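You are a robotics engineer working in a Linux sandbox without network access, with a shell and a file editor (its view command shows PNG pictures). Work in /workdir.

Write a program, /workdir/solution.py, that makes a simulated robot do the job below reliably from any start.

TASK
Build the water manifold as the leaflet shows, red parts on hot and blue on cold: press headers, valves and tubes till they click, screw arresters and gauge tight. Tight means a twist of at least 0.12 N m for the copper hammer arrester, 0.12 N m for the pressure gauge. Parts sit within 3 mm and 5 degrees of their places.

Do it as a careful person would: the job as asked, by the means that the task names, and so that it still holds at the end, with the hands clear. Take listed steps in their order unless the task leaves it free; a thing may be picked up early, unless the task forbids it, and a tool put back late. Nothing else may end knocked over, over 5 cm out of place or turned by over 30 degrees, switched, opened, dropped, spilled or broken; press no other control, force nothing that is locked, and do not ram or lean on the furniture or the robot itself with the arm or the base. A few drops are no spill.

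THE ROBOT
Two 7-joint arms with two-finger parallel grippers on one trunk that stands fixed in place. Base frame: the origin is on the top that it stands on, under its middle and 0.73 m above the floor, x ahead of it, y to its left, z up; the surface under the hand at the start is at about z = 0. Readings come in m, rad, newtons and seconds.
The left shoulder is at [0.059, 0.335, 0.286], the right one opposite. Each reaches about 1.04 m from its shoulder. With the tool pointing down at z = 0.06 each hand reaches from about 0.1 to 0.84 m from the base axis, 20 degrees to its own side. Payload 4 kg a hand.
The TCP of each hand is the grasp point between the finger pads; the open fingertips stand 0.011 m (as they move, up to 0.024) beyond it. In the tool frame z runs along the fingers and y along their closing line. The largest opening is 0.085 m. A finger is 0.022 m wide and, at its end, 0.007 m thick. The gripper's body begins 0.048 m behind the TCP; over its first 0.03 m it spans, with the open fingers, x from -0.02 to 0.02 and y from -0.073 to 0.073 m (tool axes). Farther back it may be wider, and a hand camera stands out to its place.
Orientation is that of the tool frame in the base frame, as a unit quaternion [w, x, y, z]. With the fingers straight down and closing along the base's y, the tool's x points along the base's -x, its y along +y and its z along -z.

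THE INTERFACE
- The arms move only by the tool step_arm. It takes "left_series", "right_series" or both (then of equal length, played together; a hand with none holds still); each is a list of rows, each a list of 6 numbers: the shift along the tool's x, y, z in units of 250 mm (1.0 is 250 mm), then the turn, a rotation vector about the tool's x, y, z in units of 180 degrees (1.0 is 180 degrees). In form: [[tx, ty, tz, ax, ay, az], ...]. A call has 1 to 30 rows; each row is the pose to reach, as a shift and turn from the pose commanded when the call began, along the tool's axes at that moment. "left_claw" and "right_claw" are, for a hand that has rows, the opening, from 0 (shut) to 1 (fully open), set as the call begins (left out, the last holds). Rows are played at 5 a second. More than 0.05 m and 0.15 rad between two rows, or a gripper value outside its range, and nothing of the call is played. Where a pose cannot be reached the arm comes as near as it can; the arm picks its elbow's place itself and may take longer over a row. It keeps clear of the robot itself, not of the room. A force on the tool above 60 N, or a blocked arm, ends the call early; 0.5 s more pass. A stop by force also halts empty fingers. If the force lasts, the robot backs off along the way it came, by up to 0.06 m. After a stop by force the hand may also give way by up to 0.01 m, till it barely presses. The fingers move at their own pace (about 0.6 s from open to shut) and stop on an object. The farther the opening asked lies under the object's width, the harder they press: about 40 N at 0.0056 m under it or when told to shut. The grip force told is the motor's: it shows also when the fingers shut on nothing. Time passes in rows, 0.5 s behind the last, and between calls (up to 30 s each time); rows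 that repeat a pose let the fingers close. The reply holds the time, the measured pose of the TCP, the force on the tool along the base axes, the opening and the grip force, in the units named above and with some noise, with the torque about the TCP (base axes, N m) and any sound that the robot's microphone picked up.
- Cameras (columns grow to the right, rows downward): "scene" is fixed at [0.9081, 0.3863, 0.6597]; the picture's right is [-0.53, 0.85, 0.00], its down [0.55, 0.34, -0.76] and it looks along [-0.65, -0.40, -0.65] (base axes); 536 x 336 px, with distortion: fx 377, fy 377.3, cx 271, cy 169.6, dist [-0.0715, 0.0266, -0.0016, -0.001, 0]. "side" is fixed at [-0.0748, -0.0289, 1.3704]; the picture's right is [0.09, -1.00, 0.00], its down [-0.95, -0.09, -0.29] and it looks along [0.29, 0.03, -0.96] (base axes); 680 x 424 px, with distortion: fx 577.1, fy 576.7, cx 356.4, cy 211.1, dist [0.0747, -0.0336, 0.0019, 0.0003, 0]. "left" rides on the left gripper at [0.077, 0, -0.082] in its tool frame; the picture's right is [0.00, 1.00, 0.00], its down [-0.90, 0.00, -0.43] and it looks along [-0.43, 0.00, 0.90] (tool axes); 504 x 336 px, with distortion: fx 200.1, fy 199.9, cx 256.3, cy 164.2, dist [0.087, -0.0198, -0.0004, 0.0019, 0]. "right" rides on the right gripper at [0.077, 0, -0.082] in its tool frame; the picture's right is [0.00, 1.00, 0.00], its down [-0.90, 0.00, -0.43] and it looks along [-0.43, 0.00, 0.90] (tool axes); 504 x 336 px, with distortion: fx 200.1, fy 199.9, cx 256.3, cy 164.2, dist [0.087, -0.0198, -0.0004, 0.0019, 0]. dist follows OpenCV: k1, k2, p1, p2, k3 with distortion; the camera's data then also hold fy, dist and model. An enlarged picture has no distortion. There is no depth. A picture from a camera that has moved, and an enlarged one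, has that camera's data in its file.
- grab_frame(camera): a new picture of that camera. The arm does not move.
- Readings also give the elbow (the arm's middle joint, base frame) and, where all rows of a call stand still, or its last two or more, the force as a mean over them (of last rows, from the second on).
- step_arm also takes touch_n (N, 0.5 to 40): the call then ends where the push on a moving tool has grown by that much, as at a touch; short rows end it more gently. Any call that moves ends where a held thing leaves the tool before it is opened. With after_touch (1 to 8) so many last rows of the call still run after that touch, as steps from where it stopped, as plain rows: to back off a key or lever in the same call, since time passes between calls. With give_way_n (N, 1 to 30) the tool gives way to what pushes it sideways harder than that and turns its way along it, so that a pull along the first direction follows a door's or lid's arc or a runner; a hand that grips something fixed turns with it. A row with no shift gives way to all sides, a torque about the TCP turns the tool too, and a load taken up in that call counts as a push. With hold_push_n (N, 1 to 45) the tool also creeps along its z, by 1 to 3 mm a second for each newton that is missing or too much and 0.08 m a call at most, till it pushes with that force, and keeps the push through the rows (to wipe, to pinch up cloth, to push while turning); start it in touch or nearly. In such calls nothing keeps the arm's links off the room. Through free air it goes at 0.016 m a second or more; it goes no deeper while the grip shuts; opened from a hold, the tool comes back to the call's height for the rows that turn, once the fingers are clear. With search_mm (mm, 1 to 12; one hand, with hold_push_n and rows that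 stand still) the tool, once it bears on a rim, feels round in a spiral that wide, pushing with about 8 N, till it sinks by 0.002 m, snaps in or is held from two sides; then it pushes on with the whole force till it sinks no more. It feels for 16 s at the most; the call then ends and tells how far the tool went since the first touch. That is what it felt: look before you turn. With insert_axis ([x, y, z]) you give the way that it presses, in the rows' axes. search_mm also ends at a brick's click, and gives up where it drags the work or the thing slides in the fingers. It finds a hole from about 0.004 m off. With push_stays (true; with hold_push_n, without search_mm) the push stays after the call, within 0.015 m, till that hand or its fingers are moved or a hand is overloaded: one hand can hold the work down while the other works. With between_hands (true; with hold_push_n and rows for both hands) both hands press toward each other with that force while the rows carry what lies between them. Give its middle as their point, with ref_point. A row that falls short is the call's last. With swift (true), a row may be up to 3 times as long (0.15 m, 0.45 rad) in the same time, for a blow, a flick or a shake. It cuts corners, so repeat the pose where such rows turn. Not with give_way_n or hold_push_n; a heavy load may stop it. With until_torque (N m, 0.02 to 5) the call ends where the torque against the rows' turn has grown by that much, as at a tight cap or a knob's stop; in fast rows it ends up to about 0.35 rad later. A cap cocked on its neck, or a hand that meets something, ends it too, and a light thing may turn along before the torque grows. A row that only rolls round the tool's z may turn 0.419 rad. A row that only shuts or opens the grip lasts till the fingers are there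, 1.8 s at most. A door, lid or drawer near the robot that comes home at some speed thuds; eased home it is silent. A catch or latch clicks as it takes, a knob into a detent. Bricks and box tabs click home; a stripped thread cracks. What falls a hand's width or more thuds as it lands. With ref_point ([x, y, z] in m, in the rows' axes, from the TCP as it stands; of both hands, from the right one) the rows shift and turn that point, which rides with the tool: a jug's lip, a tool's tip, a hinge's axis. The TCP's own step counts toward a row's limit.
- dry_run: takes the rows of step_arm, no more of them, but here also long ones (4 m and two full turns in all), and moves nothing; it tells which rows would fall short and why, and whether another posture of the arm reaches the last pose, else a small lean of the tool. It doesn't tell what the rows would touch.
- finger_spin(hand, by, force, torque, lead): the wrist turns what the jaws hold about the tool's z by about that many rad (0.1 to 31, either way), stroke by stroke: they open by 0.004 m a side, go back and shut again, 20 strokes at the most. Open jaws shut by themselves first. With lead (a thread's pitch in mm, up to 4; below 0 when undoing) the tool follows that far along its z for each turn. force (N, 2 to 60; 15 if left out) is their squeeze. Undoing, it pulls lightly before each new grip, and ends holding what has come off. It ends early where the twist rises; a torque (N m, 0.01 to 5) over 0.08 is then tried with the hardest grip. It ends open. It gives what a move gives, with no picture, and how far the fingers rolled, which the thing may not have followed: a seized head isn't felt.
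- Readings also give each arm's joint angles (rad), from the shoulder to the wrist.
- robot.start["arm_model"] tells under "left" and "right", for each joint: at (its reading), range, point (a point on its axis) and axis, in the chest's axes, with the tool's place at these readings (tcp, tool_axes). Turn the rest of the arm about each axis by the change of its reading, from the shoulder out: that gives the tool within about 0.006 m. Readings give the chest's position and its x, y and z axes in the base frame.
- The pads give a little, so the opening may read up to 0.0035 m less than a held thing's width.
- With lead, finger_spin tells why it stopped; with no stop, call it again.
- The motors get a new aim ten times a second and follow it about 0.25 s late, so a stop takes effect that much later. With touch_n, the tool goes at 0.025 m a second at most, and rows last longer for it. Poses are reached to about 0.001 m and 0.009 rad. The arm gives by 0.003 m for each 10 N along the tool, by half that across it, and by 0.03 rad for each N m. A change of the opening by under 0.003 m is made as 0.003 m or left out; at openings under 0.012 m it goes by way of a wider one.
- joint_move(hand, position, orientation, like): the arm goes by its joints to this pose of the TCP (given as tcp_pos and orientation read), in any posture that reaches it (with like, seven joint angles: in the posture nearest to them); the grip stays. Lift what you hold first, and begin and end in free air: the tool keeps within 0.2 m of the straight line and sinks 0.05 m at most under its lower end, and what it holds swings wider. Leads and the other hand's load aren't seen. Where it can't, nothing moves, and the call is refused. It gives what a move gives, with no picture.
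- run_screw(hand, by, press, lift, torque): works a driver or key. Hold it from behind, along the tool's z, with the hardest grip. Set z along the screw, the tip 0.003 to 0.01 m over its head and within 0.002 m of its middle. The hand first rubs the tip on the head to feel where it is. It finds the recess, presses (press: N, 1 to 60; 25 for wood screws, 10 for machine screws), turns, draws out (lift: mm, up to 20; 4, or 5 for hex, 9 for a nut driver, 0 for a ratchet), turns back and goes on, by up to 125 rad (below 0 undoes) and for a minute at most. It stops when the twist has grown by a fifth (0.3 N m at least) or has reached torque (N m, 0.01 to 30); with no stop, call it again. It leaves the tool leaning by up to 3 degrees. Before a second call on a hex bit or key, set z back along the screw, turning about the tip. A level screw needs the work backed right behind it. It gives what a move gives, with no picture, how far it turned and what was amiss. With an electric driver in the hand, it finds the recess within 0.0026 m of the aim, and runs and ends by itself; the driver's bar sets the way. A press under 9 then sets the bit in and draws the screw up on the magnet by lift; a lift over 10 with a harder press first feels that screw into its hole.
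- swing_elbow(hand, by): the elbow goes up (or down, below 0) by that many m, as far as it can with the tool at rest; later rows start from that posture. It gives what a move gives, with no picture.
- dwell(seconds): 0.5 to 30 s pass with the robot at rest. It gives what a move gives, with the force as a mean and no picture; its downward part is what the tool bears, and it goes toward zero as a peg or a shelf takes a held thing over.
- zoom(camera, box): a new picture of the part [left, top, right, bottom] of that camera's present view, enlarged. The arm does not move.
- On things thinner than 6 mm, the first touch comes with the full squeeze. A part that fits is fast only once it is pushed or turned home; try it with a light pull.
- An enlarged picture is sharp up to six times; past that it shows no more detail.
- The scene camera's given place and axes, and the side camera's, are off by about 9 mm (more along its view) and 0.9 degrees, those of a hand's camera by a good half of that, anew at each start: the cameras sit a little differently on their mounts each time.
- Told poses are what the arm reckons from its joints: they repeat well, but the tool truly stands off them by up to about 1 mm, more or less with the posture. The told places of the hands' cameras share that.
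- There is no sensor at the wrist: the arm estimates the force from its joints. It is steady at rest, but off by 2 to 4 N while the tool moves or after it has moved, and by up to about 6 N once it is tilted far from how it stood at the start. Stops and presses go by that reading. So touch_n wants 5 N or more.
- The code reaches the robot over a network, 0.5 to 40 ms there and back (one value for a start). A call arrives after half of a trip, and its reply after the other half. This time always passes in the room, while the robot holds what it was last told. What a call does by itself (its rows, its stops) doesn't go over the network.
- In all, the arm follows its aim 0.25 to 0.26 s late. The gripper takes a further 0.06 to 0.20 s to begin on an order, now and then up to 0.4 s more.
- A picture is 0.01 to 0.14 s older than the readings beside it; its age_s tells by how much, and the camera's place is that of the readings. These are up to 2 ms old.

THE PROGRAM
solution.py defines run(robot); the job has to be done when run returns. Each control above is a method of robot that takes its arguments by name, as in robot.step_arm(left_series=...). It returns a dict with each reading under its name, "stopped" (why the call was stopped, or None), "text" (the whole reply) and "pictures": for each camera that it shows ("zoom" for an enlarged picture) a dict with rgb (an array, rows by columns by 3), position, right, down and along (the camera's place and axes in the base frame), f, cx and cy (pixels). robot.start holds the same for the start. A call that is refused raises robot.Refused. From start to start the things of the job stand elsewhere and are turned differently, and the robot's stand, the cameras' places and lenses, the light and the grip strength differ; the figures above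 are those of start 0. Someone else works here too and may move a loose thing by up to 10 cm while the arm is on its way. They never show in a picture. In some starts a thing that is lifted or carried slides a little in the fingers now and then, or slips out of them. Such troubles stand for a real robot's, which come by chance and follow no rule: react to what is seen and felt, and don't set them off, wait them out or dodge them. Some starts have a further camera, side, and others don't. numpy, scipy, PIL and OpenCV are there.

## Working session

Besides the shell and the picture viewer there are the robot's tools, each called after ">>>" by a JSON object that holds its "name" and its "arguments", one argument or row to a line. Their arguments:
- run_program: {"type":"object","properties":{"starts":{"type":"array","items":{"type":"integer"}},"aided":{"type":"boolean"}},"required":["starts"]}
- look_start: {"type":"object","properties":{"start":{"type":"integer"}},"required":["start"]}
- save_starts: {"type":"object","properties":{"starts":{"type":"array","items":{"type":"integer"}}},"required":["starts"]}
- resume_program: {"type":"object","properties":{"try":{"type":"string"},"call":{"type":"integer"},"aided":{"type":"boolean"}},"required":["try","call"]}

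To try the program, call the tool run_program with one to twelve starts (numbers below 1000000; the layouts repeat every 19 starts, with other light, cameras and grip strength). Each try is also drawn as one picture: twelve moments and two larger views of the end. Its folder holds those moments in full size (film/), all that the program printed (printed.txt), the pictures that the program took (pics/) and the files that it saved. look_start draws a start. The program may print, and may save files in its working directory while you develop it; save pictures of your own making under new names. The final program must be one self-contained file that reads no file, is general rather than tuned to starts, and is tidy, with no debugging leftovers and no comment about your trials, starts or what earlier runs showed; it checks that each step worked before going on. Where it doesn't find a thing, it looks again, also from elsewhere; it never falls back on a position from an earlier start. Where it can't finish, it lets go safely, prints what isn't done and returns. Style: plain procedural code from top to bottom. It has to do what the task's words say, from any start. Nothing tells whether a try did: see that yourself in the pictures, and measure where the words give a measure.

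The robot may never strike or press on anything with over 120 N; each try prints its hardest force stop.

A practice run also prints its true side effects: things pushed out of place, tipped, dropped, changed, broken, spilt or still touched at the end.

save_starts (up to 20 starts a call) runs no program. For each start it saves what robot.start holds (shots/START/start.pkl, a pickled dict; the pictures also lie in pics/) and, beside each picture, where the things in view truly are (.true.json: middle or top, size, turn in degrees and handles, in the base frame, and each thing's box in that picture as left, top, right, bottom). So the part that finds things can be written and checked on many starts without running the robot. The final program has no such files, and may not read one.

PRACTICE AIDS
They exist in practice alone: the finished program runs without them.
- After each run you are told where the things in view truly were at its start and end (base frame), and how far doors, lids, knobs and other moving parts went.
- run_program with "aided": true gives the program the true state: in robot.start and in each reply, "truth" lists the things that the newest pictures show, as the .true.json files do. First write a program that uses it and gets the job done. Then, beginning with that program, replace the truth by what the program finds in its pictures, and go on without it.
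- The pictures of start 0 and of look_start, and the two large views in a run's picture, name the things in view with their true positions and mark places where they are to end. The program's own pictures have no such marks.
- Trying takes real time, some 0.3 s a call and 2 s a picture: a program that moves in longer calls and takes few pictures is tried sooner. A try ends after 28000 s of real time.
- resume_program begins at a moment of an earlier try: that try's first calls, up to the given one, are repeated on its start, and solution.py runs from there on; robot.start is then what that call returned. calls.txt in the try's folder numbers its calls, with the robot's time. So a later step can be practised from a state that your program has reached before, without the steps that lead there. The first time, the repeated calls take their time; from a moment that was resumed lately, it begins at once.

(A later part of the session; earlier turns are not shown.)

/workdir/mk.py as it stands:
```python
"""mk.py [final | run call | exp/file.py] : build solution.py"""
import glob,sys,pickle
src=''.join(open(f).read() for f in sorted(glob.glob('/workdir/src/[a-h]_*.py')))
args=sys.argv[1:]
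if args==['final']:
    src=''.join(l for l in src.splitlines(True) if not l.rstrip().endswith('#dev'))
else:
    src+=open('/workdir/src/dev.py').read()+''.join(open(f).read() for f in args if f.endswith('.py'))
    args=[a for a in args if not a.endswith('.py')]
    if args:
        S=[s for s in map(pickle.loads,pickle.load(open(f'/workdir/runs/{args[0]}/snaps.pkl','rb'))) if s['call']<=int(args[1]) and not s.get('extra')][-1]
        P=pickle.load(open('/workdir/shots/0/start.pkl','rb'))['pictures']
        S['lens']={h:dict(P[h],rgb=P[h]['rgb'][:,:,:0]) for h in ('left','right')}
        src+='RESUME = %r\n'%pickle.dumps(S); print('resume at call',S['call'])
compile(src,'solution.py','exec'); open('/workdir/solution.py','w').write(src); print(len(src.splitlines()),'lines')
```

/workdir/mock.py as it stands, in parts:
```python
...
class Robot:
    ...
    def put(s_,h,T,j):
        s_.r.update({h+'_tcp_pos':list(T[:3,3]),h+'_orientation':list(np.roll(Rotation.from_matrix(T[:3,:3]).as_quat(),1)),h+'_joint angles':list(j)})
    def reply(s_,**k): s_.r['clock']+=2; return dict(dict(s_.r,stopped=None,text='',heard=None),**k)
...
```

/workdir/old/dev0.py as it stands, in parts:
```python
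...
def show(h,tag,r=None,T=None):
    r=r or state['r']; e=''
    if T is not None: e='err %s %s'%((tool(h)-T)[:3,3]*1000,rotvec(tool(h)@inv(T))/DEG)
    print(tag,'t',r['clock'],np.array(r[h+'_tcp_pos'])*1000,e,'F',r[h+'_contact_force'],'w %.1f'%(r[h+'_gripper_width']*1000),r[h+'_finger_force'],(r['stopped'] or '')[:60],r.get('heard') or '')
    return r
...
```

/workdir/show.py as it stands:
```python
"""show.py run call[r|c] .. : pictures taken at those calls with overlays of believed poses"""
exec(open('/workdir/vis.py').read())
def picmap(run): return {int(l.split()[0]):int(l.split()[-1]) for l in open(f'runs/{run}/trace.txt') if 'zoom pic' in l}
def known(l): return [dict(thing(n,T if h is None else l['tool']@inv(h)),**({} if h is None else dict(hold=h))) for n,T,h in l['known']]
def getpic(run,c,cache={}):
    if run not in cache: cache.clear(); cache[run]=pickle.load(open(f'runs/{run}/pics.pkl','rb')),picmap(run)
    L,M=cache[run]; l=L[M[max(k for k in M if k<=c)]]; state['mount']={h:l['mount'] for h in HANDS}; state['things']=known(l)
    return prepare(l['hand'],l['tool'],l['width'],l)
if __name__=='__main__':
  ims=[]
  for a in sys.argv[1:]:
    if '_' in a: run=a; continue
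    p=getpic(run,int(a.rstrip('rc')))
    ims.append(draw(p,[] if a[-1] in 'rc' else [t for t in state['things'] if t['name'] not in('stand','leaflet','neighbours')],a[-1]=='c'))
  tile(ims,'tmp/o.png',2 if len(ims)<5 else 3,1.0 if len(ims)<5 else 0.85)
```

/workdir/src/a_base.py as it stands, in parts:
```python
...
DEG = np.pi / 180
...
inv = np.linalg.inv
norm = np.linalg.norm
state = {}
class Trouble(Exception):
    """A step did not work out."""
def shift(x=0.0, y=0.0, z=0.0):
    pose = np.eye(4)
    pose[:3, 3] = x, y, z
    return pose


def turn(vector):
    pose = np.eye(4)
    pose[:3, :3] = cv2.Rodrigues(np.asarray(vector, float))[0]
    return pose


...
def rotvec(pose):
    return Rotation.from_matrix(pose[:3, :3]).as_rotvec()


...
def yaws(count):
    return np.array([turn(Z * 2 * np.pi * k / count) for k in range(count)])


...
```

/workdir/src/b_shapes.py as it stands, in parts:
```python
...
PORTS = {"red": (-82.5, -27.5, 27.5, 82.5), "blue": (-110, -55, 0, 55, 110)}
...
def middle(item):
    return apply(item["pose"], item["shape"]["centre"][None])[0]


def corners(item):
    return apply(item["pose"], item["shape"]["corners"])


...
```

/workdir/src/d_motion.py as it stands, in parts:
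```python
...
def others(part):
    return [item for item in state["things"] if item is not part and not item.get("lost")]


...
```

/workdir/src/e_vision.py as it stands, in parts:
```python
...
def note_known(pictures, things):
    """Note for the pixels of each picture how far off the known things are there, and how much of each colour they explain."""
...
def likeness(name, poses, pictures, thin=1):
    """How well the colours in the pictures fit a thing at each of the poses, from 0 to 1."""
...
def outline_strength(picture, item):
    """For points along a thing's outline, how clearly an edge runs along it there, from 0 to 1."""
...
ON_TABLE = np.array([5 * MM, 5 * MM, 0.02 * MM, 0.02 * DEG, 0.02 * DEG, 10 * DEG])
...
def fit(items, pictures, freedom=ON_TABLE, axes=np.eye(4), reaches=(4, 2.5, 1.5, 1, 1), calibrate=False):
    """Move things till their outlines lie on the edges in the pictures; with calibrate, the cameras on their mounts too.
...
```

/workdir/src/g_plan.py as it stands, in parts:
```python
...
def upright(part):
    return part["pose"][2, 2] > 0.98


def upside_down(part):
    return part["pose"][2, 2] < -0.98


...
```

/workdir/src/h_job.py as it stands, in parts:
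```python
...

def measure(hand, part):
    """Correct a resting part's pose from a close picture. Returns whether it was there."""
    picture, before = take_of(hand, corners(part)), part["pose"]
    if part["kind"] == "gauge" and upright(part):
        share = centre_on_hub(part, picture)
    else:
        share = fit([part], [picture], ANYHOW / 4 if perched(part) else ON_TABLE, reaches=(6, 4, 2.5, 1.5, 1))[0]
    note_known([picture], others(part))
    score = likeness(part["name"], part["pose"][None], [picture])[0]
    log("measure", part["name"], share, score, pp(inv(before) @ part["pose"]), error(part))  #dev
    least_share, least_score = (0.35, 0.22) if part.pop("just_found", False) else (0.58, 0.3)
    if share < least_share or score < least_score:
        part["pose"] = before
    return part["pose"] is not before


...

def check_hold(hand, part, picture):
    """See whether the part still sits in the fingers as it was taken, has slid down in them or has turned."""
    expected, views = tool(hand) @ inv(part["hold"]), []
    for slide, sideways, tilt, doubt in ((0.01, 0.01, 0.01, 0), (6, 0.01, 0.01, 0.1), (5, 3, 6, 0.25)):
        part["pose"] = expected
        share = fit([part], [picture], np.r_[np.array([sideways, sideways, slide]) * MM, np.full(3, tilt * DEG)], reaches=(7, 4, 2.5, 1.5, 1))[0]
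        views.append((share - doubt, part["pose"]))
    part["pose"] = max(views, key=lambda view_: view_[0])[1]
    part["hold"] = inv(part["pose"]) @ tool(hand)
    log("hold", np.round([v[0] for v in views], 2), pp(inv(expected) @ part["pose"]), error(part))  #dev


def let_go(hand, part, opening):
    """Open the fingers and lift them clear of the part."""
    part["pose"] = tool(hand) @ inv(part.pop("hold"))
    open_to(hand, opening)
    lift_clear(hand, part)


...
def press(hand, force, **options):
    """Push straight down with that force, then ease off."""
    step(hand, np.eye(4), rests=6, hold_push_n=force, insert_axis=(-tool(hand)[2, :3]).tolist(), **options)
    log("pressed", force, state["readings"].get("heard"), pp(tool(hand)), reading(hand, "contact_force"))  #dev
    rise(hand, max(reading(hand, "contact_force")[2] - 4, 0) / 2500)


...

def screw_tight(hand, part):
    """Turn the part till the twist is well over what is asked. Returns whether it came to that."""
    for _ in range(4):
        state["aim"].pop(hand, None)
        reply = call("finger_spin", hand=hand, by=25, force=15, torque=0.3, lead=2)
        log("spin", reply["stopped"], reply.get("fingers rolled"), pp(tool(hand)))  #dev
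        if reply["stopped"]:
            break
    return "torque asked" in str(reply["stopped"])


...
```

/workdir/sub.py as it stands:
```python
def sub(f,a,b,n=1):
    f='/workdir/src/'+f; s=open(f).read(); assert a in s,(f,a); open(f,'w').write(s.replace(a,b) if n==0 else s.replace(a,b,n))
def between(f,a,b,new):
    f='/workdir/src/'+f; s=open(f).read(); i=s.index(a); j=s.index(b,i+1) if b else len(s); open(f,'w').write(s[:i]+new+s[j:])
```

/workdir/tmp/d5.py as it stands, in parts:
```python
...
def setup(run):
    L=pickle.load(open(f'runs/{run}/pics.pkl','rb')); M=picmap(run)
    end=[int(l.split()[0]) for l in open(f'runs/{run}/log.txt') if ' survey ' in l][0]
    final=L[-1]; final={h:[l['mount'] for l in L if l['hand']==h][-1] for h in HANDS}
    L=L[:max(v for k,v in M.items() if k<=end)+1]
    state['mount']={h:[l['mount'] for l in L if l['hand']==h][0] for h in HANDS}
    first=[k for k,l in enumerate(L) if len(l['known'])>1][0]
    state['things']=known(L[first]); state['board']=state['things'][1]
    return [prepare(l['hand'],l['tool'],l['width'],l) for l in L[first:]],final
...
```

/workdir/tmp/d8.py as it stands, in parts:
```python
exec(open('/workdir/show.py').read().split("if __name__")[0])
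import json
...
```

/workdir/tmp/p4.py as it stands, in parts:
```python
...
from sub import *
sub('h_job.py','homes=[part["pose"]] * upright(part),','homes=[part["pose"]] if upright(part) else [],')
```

View /workdir/tmp/o.png

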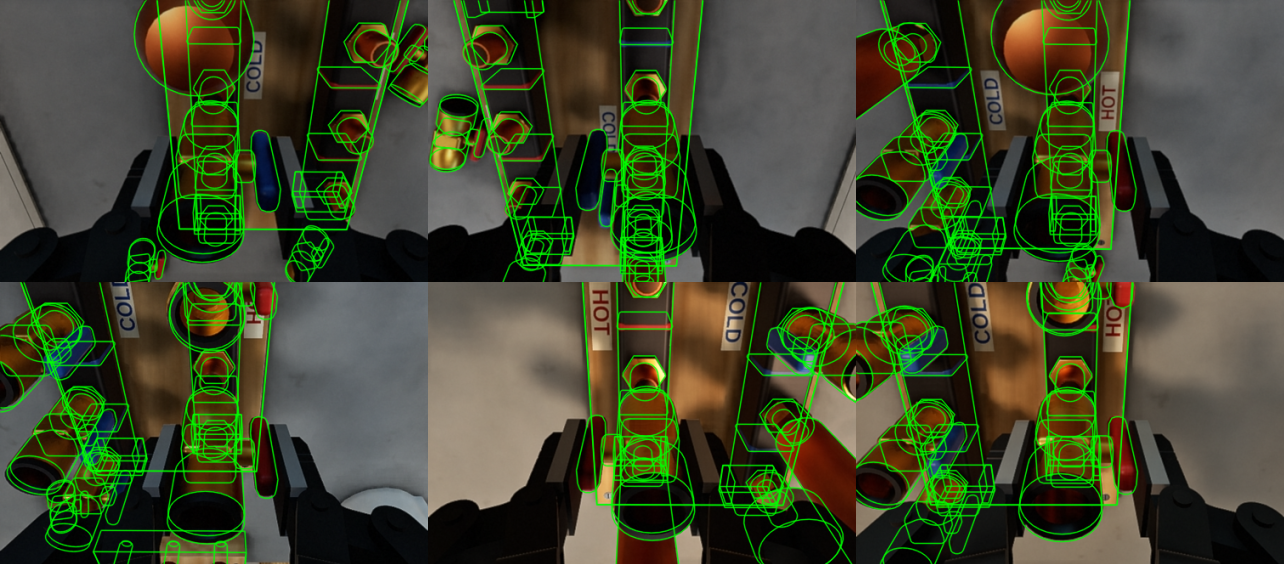

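```bash
cd /workdir && cat > t10.py <<'E'
"""handle yaw scan on recorded valve pictures"""
exec(open('/workdir/show.py').read().split("if __name__")[0])
def handle_scores(valve,picture,angles):
    solids=[dict(piece,sharp=piece["colour"] in PORTS) for piece in valve["shape"]["solids"]]
    out=[]
    for a in angles:
        s=outline_strength(picture,dict(pose=valve["pose"]@turn(Z*a*DEG),shape=dict(solids=solids)))
        out.append(s.sum()/(len(s)+15))
    return np.array(out)
A=np.arange(-48,49,2)
for run in sys.argv[1:]:
    for l in open(f'runs/{run}/log.txt'):
        w=l.split()
        if len(w)<4: continue
        if w[2]=='grip': cur=' '.join(w[3:5])
        kind=None
        if w[2]=='hold' and cur.endswith('valve'): kind='hold'
        if not kind: continue
        p=getpic(run,int(w[0]))
        V=[t for t in state['things'] if t['kind']=='valve']
        part=[t for t in V if 'hold' in t][0]
        state['readings']={p['hand']+'_tcp_pos':p['tool'][:3,3],p['hand']+'_orientation':np.roll(Rotation.from_matrix(p['tool'][:3,:3]).as_quat(),1)}
        check_hold(p['hand'],part,p)
        t0=time.time(); s=handle_scores(part,p,A)
        print(run,w[0],kind,'w%.1f'%(p['width']*1000),A[s.argmax()],'%.2f near %.2f far %.2f'%(s.max(),s[np.abs(A)<=4].max(),s[np.abs(A)>=8].max()),'t%.1f'%(time.time()-t0),l[l.find('E['):].strip())
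E
python t10.py 023_start1 023_start3 023_start14 022_start9 023_start5 023_start7 2>&1 | sed 's/np.int64//g'
```

```text
023_start1 211 hold w38.0 2 0.59 near 0.59 far 0.39 t0.1 E[-0.3 0.0 -0.3 y-90 t1 z[91, 151]]
023_start1 265 hold w38.0 2 0.61 near 0.61 far 0.41 t0.2 E[-0.3 0.5 -0.3 y-89 t0 z[91, 151]]
023_start1 312 hold w38.0 2 0.57 near 0.57 far 0.37 t0.2 E[-0.6 -0.1 0.2 y-91 t0 z[91, 151]]
023_start1 351 hold w38.0 0 0.59 near 0.59 far 0.54 t0.1 E[0.3 -0.1 -0.1 y-89 t1 z[91, 151]]
023_start1 398 hold w38.0 -6 0.48 near 0.46 far 0.46 t0.1 E[-0.5 0.4 -0.3 y-90 t1 z[90, 151]]
023_start1 435 hold w38.0 0 0.59 near 0.59 far 0.43 t0.1 E[-0.2 0.6 0.0 y-90 t1 z[91, 151]]
023_start3 217 hold w38.0 -2 0.56 near 0.56 far 0.35 t0.1 E[-0.3 -0.1 0.0 y-90 t0 z[91, 151]]
023_start3 253 hold w38.0 2 0.59 near 0.59 far 0.33 t0.1 E[-0.4 0.3 0.0 y-90 t1 z[91, 151]]
023_start3 301 hold w38.0 -2 0.56 near 0.56 far 0.33 t0.1 E[-0.6 0.5 -0.5 y-89 t1 z[91, 151]]
023_start3 350 hold w38.0 -2 0.58 near 0.58 far 0.41 t0.2 E[-0.2 0.2 0.1 y-89 t0 z[91, 152]]
023_start3 406 hold w38.0 0 0.59 near 0.59 far 0.38 t0.1 E[1.0 -0.2 0.3 y-89 t0 z[90, 150]]
023_start3 452 hold w38.0 0 0.57 near 0.57 far 0.36 t0.1 E[-0.2 0.2 -0.2 y-89 t0 z[91, 151]]
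023_start14 277 hold w38.1 0 0.59 near 0.59 far 0.38 t0.1 E[-0.9 0.3 -0.6 y-89 t1 z[91, 151]]
023_start14 326 hold w38.1 0 0.59 near 0.59 far 0.38 t0.1 E[-0.9 -0.5 -0.4 y-89 t1 z[90, 151]]
023_start14 375 hold w38.1 0 0.58 near 0.58 far 0.37 t0.1 E[-0.8 0.0 -0.3 y-90 t0 z[91, 151]]
023_start14 421 hold w38.1 0 0.58 near 0.58 far 0.46 t0.1 E[-0.6 -0.2 -0.2 y-89 t0 z[91, 151]]
023_start14 476 hold w38.1 0 0.53 near 0.53 far 0.39 t0.1 E[-1.0 -0.7 -0.5 y-90 t1 z[90, 151]]
023_start14 531 hold w38.1 0 0.58 near 0.58 far 0.42 t0.1 E[-0.3 -0.2 -0.3 y-89 t1 z[90, 151]]
022_start9 260 hold w37.9 0 0.57 near 0.57 far 0.35 t0.1 E[0.0 -0.3 0.1 y-91 t1 z[91, 152]]
022_start9 320 hold w37.9 2 0.61 near 0.61 far 0.32 t0.1 E[-1.3 0.1 -0.4 y-91 t1 z[90, 151]]
022_start9 369 hold w37.9 2 0.59 near 0.59 far 0.43 t0.1 E[-0.8 0.7 0.2 y-90 t1 z[91, 152]]
022_start9 516 hold w37.9 0 0.57 near 0.57 far 0.35 t0.1 E[-0.0 -0.4 -0.4 y-91 t0 z[91, 151]]
022_start9 566 hold w37.9 2 0.55 near 0.55 far 0.37 t0.1 E[-0.1 0.5 0.2 y-89 t1 z[91, 151]]
022_start9 610 hold w37.9 0 0.59 near 0.59 far 0.38 t0.1 E[-0.6 -0.3 -0.7 y-89 t1 z[91, 152]]
023_start5 285 hold w37.4 0 0.56 near 0.56 far 0.38 t0.1 E[-0.4 1.2 -0.6 y-90 t1 z[93, 154]]
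023_start5 326 hold w37.4 -2 0.59 near 0.59 far 0.36 t0.1 E[0.1 -0.0 -0.6 y-90 t1 z[91, 151]]
023_start5 361 hold w37.8 2 0.60 near 0.60 far 0.37 t0.1 E[-0.6 -0.6 -0.3 y-90 t1 z[91, 151]]
023_start5 404 hold w37.4 0 0.60 near 0.60 far 0.43 t0.1 E[-0.2 0.4 -0.6 y-90 t1 z[94, 154]]
023_start5 454 hold w37.8 2 0.56 near 0.56 far 0.41 t0.1 E[-0.4 -0.2 0.0 y-90 t1 z[91, 152]]
023_start5 489 hold w37.8 2 0.54 near 0.54 far 0.42 t0.1 E[0.2 -0.3 -0.3 y-90 t1 z[91, 151]]
023_start7 199 hold w38.1 0 0.59 near 0.59 far 0.30 t0.1 E[-0.4 0.0 0.1 y-90 t0 z[91, 151]]
023_start7 274 hold w38.1 4 0.53 near 0.53 far 0.37 t0.3 E[-0.4 -0.2 -0.1 y-90 t1 z[91, 151]]
023_start7 327 hold w38.1 0 0.58 near 0.58 far 0.34 t0.1 E[-0.6 0.3 -0.0 y-90 t1 z[91, 151]]
023_start7 364 hold w38.1 0 0.59 near 0.59 far 0.40 t0.3 E[0.1 -0.9 0.2 y-90 t1 z[91, 151]]
023_start7 400 hold w38.1 0 0.60 near 0.60 far 0.37 t0.1 E[-0.3 -1.0 0.4 y-91 t1 z[91, 151]]
023_start7 443 hold w38.1 -2 0.58 near 0.58 far 0.43 t0.3 E[0.3 0.1 -0.1 y-89 t1 z[91, 151]]
```

```bash
cd /workdir && python - <<'E'
from sub import *
sub('h_job.py','''def measure(hand, part):''','''def face_handle(valve, picture):
    """The body of a standing valve looks alike from all sides, so it is turned to where the colour of its handle shows."""
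    fit([valve], [picture], ON_TABLE, reaches=(6, 4, 2.5))
    poses = valve["pose"] @ yaws(90)
    valve["pose"] = poses[likeness(valve["name"], poses, [picture]).argmax()]


def measure(hand, part):''')
sub('h_job.py','''    picture, before = take_of(hand, corners(part)), part["pose"]
    if part["kind"] == "gauge" and upright(part):''','''    picture, before = take_of(hand, corners(part)), part["pose"]
    note_known([picture], others(part))
    if part["kind"] == "valve" and (upright(part) or upside_down(part)):
        face_handle(part, picture)
    if part["kind"] == "gauge" and upright(part):''')
sub('h_job.py','''[0]
    note_known([picture], others(part))
    score = likeness''','''[0]
    score = likeness''')
sub('h_job.py','''def let_go(hand, part, opening):''','''def check_handle(valve, picture):
    """The handle of a valve that is held by it has to lie flat on the pad; its outline tells."""
    model = dict(solids=[dict(piece, sharp=piece["colour"] in PORTS) for piece in valve["shape"]["solids"]])
    angles = np.arange(-48, 49, 2)
    edges = [outline_strength(picture, dict(pose=valve["pose"] @ turn(Z * angle * DEG), shape=model)) for angle in angles]
    scores = np.array([strength.sum() / (len(strength) + 15) for strength in edges])
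    log("handle", angles[scores.argmax()], scores.max(), scores[np.abs(angles) <= 4].max())  #dev
    if scores.max() > scores[np.abs(angles) <= 4].max() + 0.08:
        raise Trouble(f"the {valve['name']} sits turned in the fingers")


def let_go(hand, part, opening):''')
sub('h_job.py','''        check_hold(hand, part, picture)
''','''        check_hold(hand, part, picture)
        if kind == "valve" and part["width"] > 0.03:
            check_handle(part, picture)
''')
sub('h_job.py','def screw_tight(hand, part):\n    """Turn the part','def screw_tight(hand):\n    """Turn the held part')
sub('h_job.py','screw_tight(hand, part)','screw_tight(hand)')
E
cat > t11.py <<'E'
"""measure on recorded upright valves with a wrong believed yaw"""
exec(open('/workdir/show.py').read().split("if __name__")[0])
rng=np.random.default_rng(0); errs=[]
for run in sys.argv[1:]:
    for l in open(f'runs/{run}/log.txt'):
        w=l.split()
        if len(w)<5 or not (w[2]=='measure' and w[4]=='valve' and ' t0 ' in l): continue
        p=getpic(run,int(w[0]))
        part=min([t for t in state['things'] if t['kind']=='valve'],key=lambda t:norm(middle(t)-p['tool'][:3,3]))
        fit([part],[p],ON_TABLE,reaches=(6,4,2.5,1.5,1)); ref=part['pose']
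        take_of=lambda *a:p
        row=[]
        for a in (0,12,-20,37,-60,120):
            part['pose']=shift(*rng.normal(0,0.0015,2))@ref@turn(Z*a*DEG); ok=measure('left',part)
            d=inv(ref)@part['pose']; row.append('%s%5.1f/%.1f'%(' ' if ok else 'X',rotvec(d)[2]/DEG,norm(d[:3,3])*1000))
        print(run,w[0],*row)
E
python t11.py 023_start1 023_start3 023_start14 022_start9 023_start5; grep -h "grip.*valve" runs/02[23]_*/log.txt | awk '{print int($6*2)/2}' | sort -n | uniq -c
```

```text
      3 0
      1 21
      3 23.5
     10 24
      3 24.5
      3 25
      1 25.5
      3 37
     54 37.5
    169 38
      3 38.5
      3 59.5
      7 60Traceback (most recent call last):
  File "/workdir/t11.py", line 14, in <module>
    part['pose']=shift(*rng.normal(0,0.0015,2))@ref@turn(Z*a*DEG); ok=measure('left',part)
                                                                      ~~~~~~~^^^^^^^^^^^^^
  File "src/h_job.py", line 59, in measure
    log("measure", part["name"], share, score, pp(inv(before) @ part["pose"]), error(part))  #dev
                                                                               ~~~~~^^^^^^
  File "src/dev.py", line 33, in error
    T = [t for t in state['readings'].get('truth') or [] if item['kind'] in t['name']]
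                    ~~~~~^^^^^^^^^^^^
KeyError: 'readings'
```

```bash
cd /workdir && sed -i "s/^rng=/state['readings']={}; rng=/" t11.py && python t11.py 023_start1 023_start3 023_start14 022_start9 023_start5
```

```text
023_start1 204   -0.0/0.0   -0.0/0.0   -0.1/0.0    0.0/0.0   -0.0/0.0   -0.0/0.0
023_start1 258   -0.0/0.0   -0.0/0.0   -0.0/0.0   -0.1/0.0   -0.0/0.0   -0.0/0.0
023_start1 305   -0.0/0.0   -0.0/0.0   -0.0/0.0   -0.0/0.0   -0.0/0.0   -0.0/0.0
023_start1 344   -0.1/0.0   -0.1/0.0   -0.2/0.0    0.0/0.0   -0.1/0.0   -0.1/0.0
023_start1 391    0.0/0.0    0.0/0.0   -0.0/0.0   -0.0/0.0    0.0/0.0   -0.0/0.0
023_start1 426   -0.1/0.0   -0.1/0.0   -0.1/0.0   -0.0/0.0    0.0/0.0   -0.1/0.0
023_start3 207   -0.1/0.0    0.1/0.0    0.1/0.0   -0.1/0.0    0.2/0.0    0.1/0.0
023_start3 246    0.0/0.0    0.1/0.0    0.0/0.0    0.1/0.0    0.1/0.0    0.0/0.0
023_start3 294   -0.1/0.0   -0.1/0.0   -0.0/0.0   -0.0/0.0   -0.0/0.0   -0.0/0.0
023_start3 341   -0.0/0.0   -0.1/0.0    0.0/0.0   -0.0/0.0   -0.1/0.0   -0.1/0.0
023_start3 398   -0.1/0.0   -0.1/0.0   -0.0/0.0   -0.2/0.0   -0.0/0.0   -0.1/0.0
023_start3 443   -0.1/0.0   -0.1/0.0   -0.1/0.0   -0.1/0.0   -0.0/0.0   -0.1/0.0
023_start14 269    0.2/0.1   -0.1/0.0    0.1/0.1    0.2/0.1    0.3/0.1   -0.0/0.0
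023_start14 318   -0.1/0.0   -0.0/0.0   -0.1/0.0    0.1/0.0   -0.1/0.0    0.0/0.0
023_start14 367    0.0/0.0    0.0/0.0    0.0/0.0    0.0/0.0    0.0/0.0    0.0/0.0
023_start14 414   -0.0/0.0   -0.0/0.0   -0.0/0.0   -0.1/0.0   -0.0/0.0    0.1/0.0
023_start14 467   -0.1/0.0   -0.1/0.0   -0.1/0.0   -0.0/0.0   -0.1/0.0   -0.1/0.0
023_start14 522   -0.2/0.0   -0.1/0.0   -0.1/0.0   -0.1/0.0   -0.1/0.0    0.0/0.0
022_start9 207    0.2/0.0    0.2/0.0    0.2/0.0    0.2/0.0    0.2/0.0    0.2/0.0
022_start9 252    0.0/0.0   -0.0/0.0   -0.0/0.0    0.0/0.0   -0.0/0.0    0.0/0.0
022_start9 312    0.1/0.0    0.1/0.0    0.1/0.0   -0.0/0.0    0.1/0.0   -0.0/0.0
022_start9 362   -0.1/0.0   -0.0/0.0   -0.0/0.0   -0.0/0.0   -0.0/0.0   -0.0/0.0
022_start9 411   -0.0/0.0   -0.1/0.0    0.1/0.0   -0.0/0.0    0.1/0.0   -0.1/0.0
022_start9 508    0.0/0.0    0.0/0.0   -0.0/0.0    0.0/0.0    0.0/0.0    0.1/0.0
022_start9 559   -0.0/0.0   -0.0/0.0   -0.0/0.0   -0.0/0.0   -0.0/0.0   -0.0/0.0
022_start9 601   -0.2/0.0   -0.1/0.0   -0.2/0.0   -0.2/0.0   -0.1/0.0   -0.1/0.0
023_start5 277   -0.0/0.0   -0.0/0.0   -0.0/0.0   -0.0/0.0   -0.0/0.0   -0.0/0.0
023_start5 317    0.0/0.0    0.0/0.0    0.0/0.0    0.0/0.0   -0.0/0.0    0.0/0.0
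023_start5 353   -0.0/0.0   -0.0/0.0   -0.0/0.0    0.0/0.0    0.0/0.0    0.0/0.0
023_start5 395   -0.0/0.0   -0.0/0.0   -0.0/0.0   -0.1/0.0   -0.0/0.0   -0.0/0.0
023_start5 447    0.0/0.0    0.0/0.0    0.0/0.0    0.0/0.0    0.0/0.0   -0.0/0.0
023_start5 481    0.1/0.0    0.0/0.0    0.0/0.0    0.0/0.0    0.1/0.0    0.1/0.0
```

```bash
cd /workdir
python mk.py
```

```text
1843 lines
```

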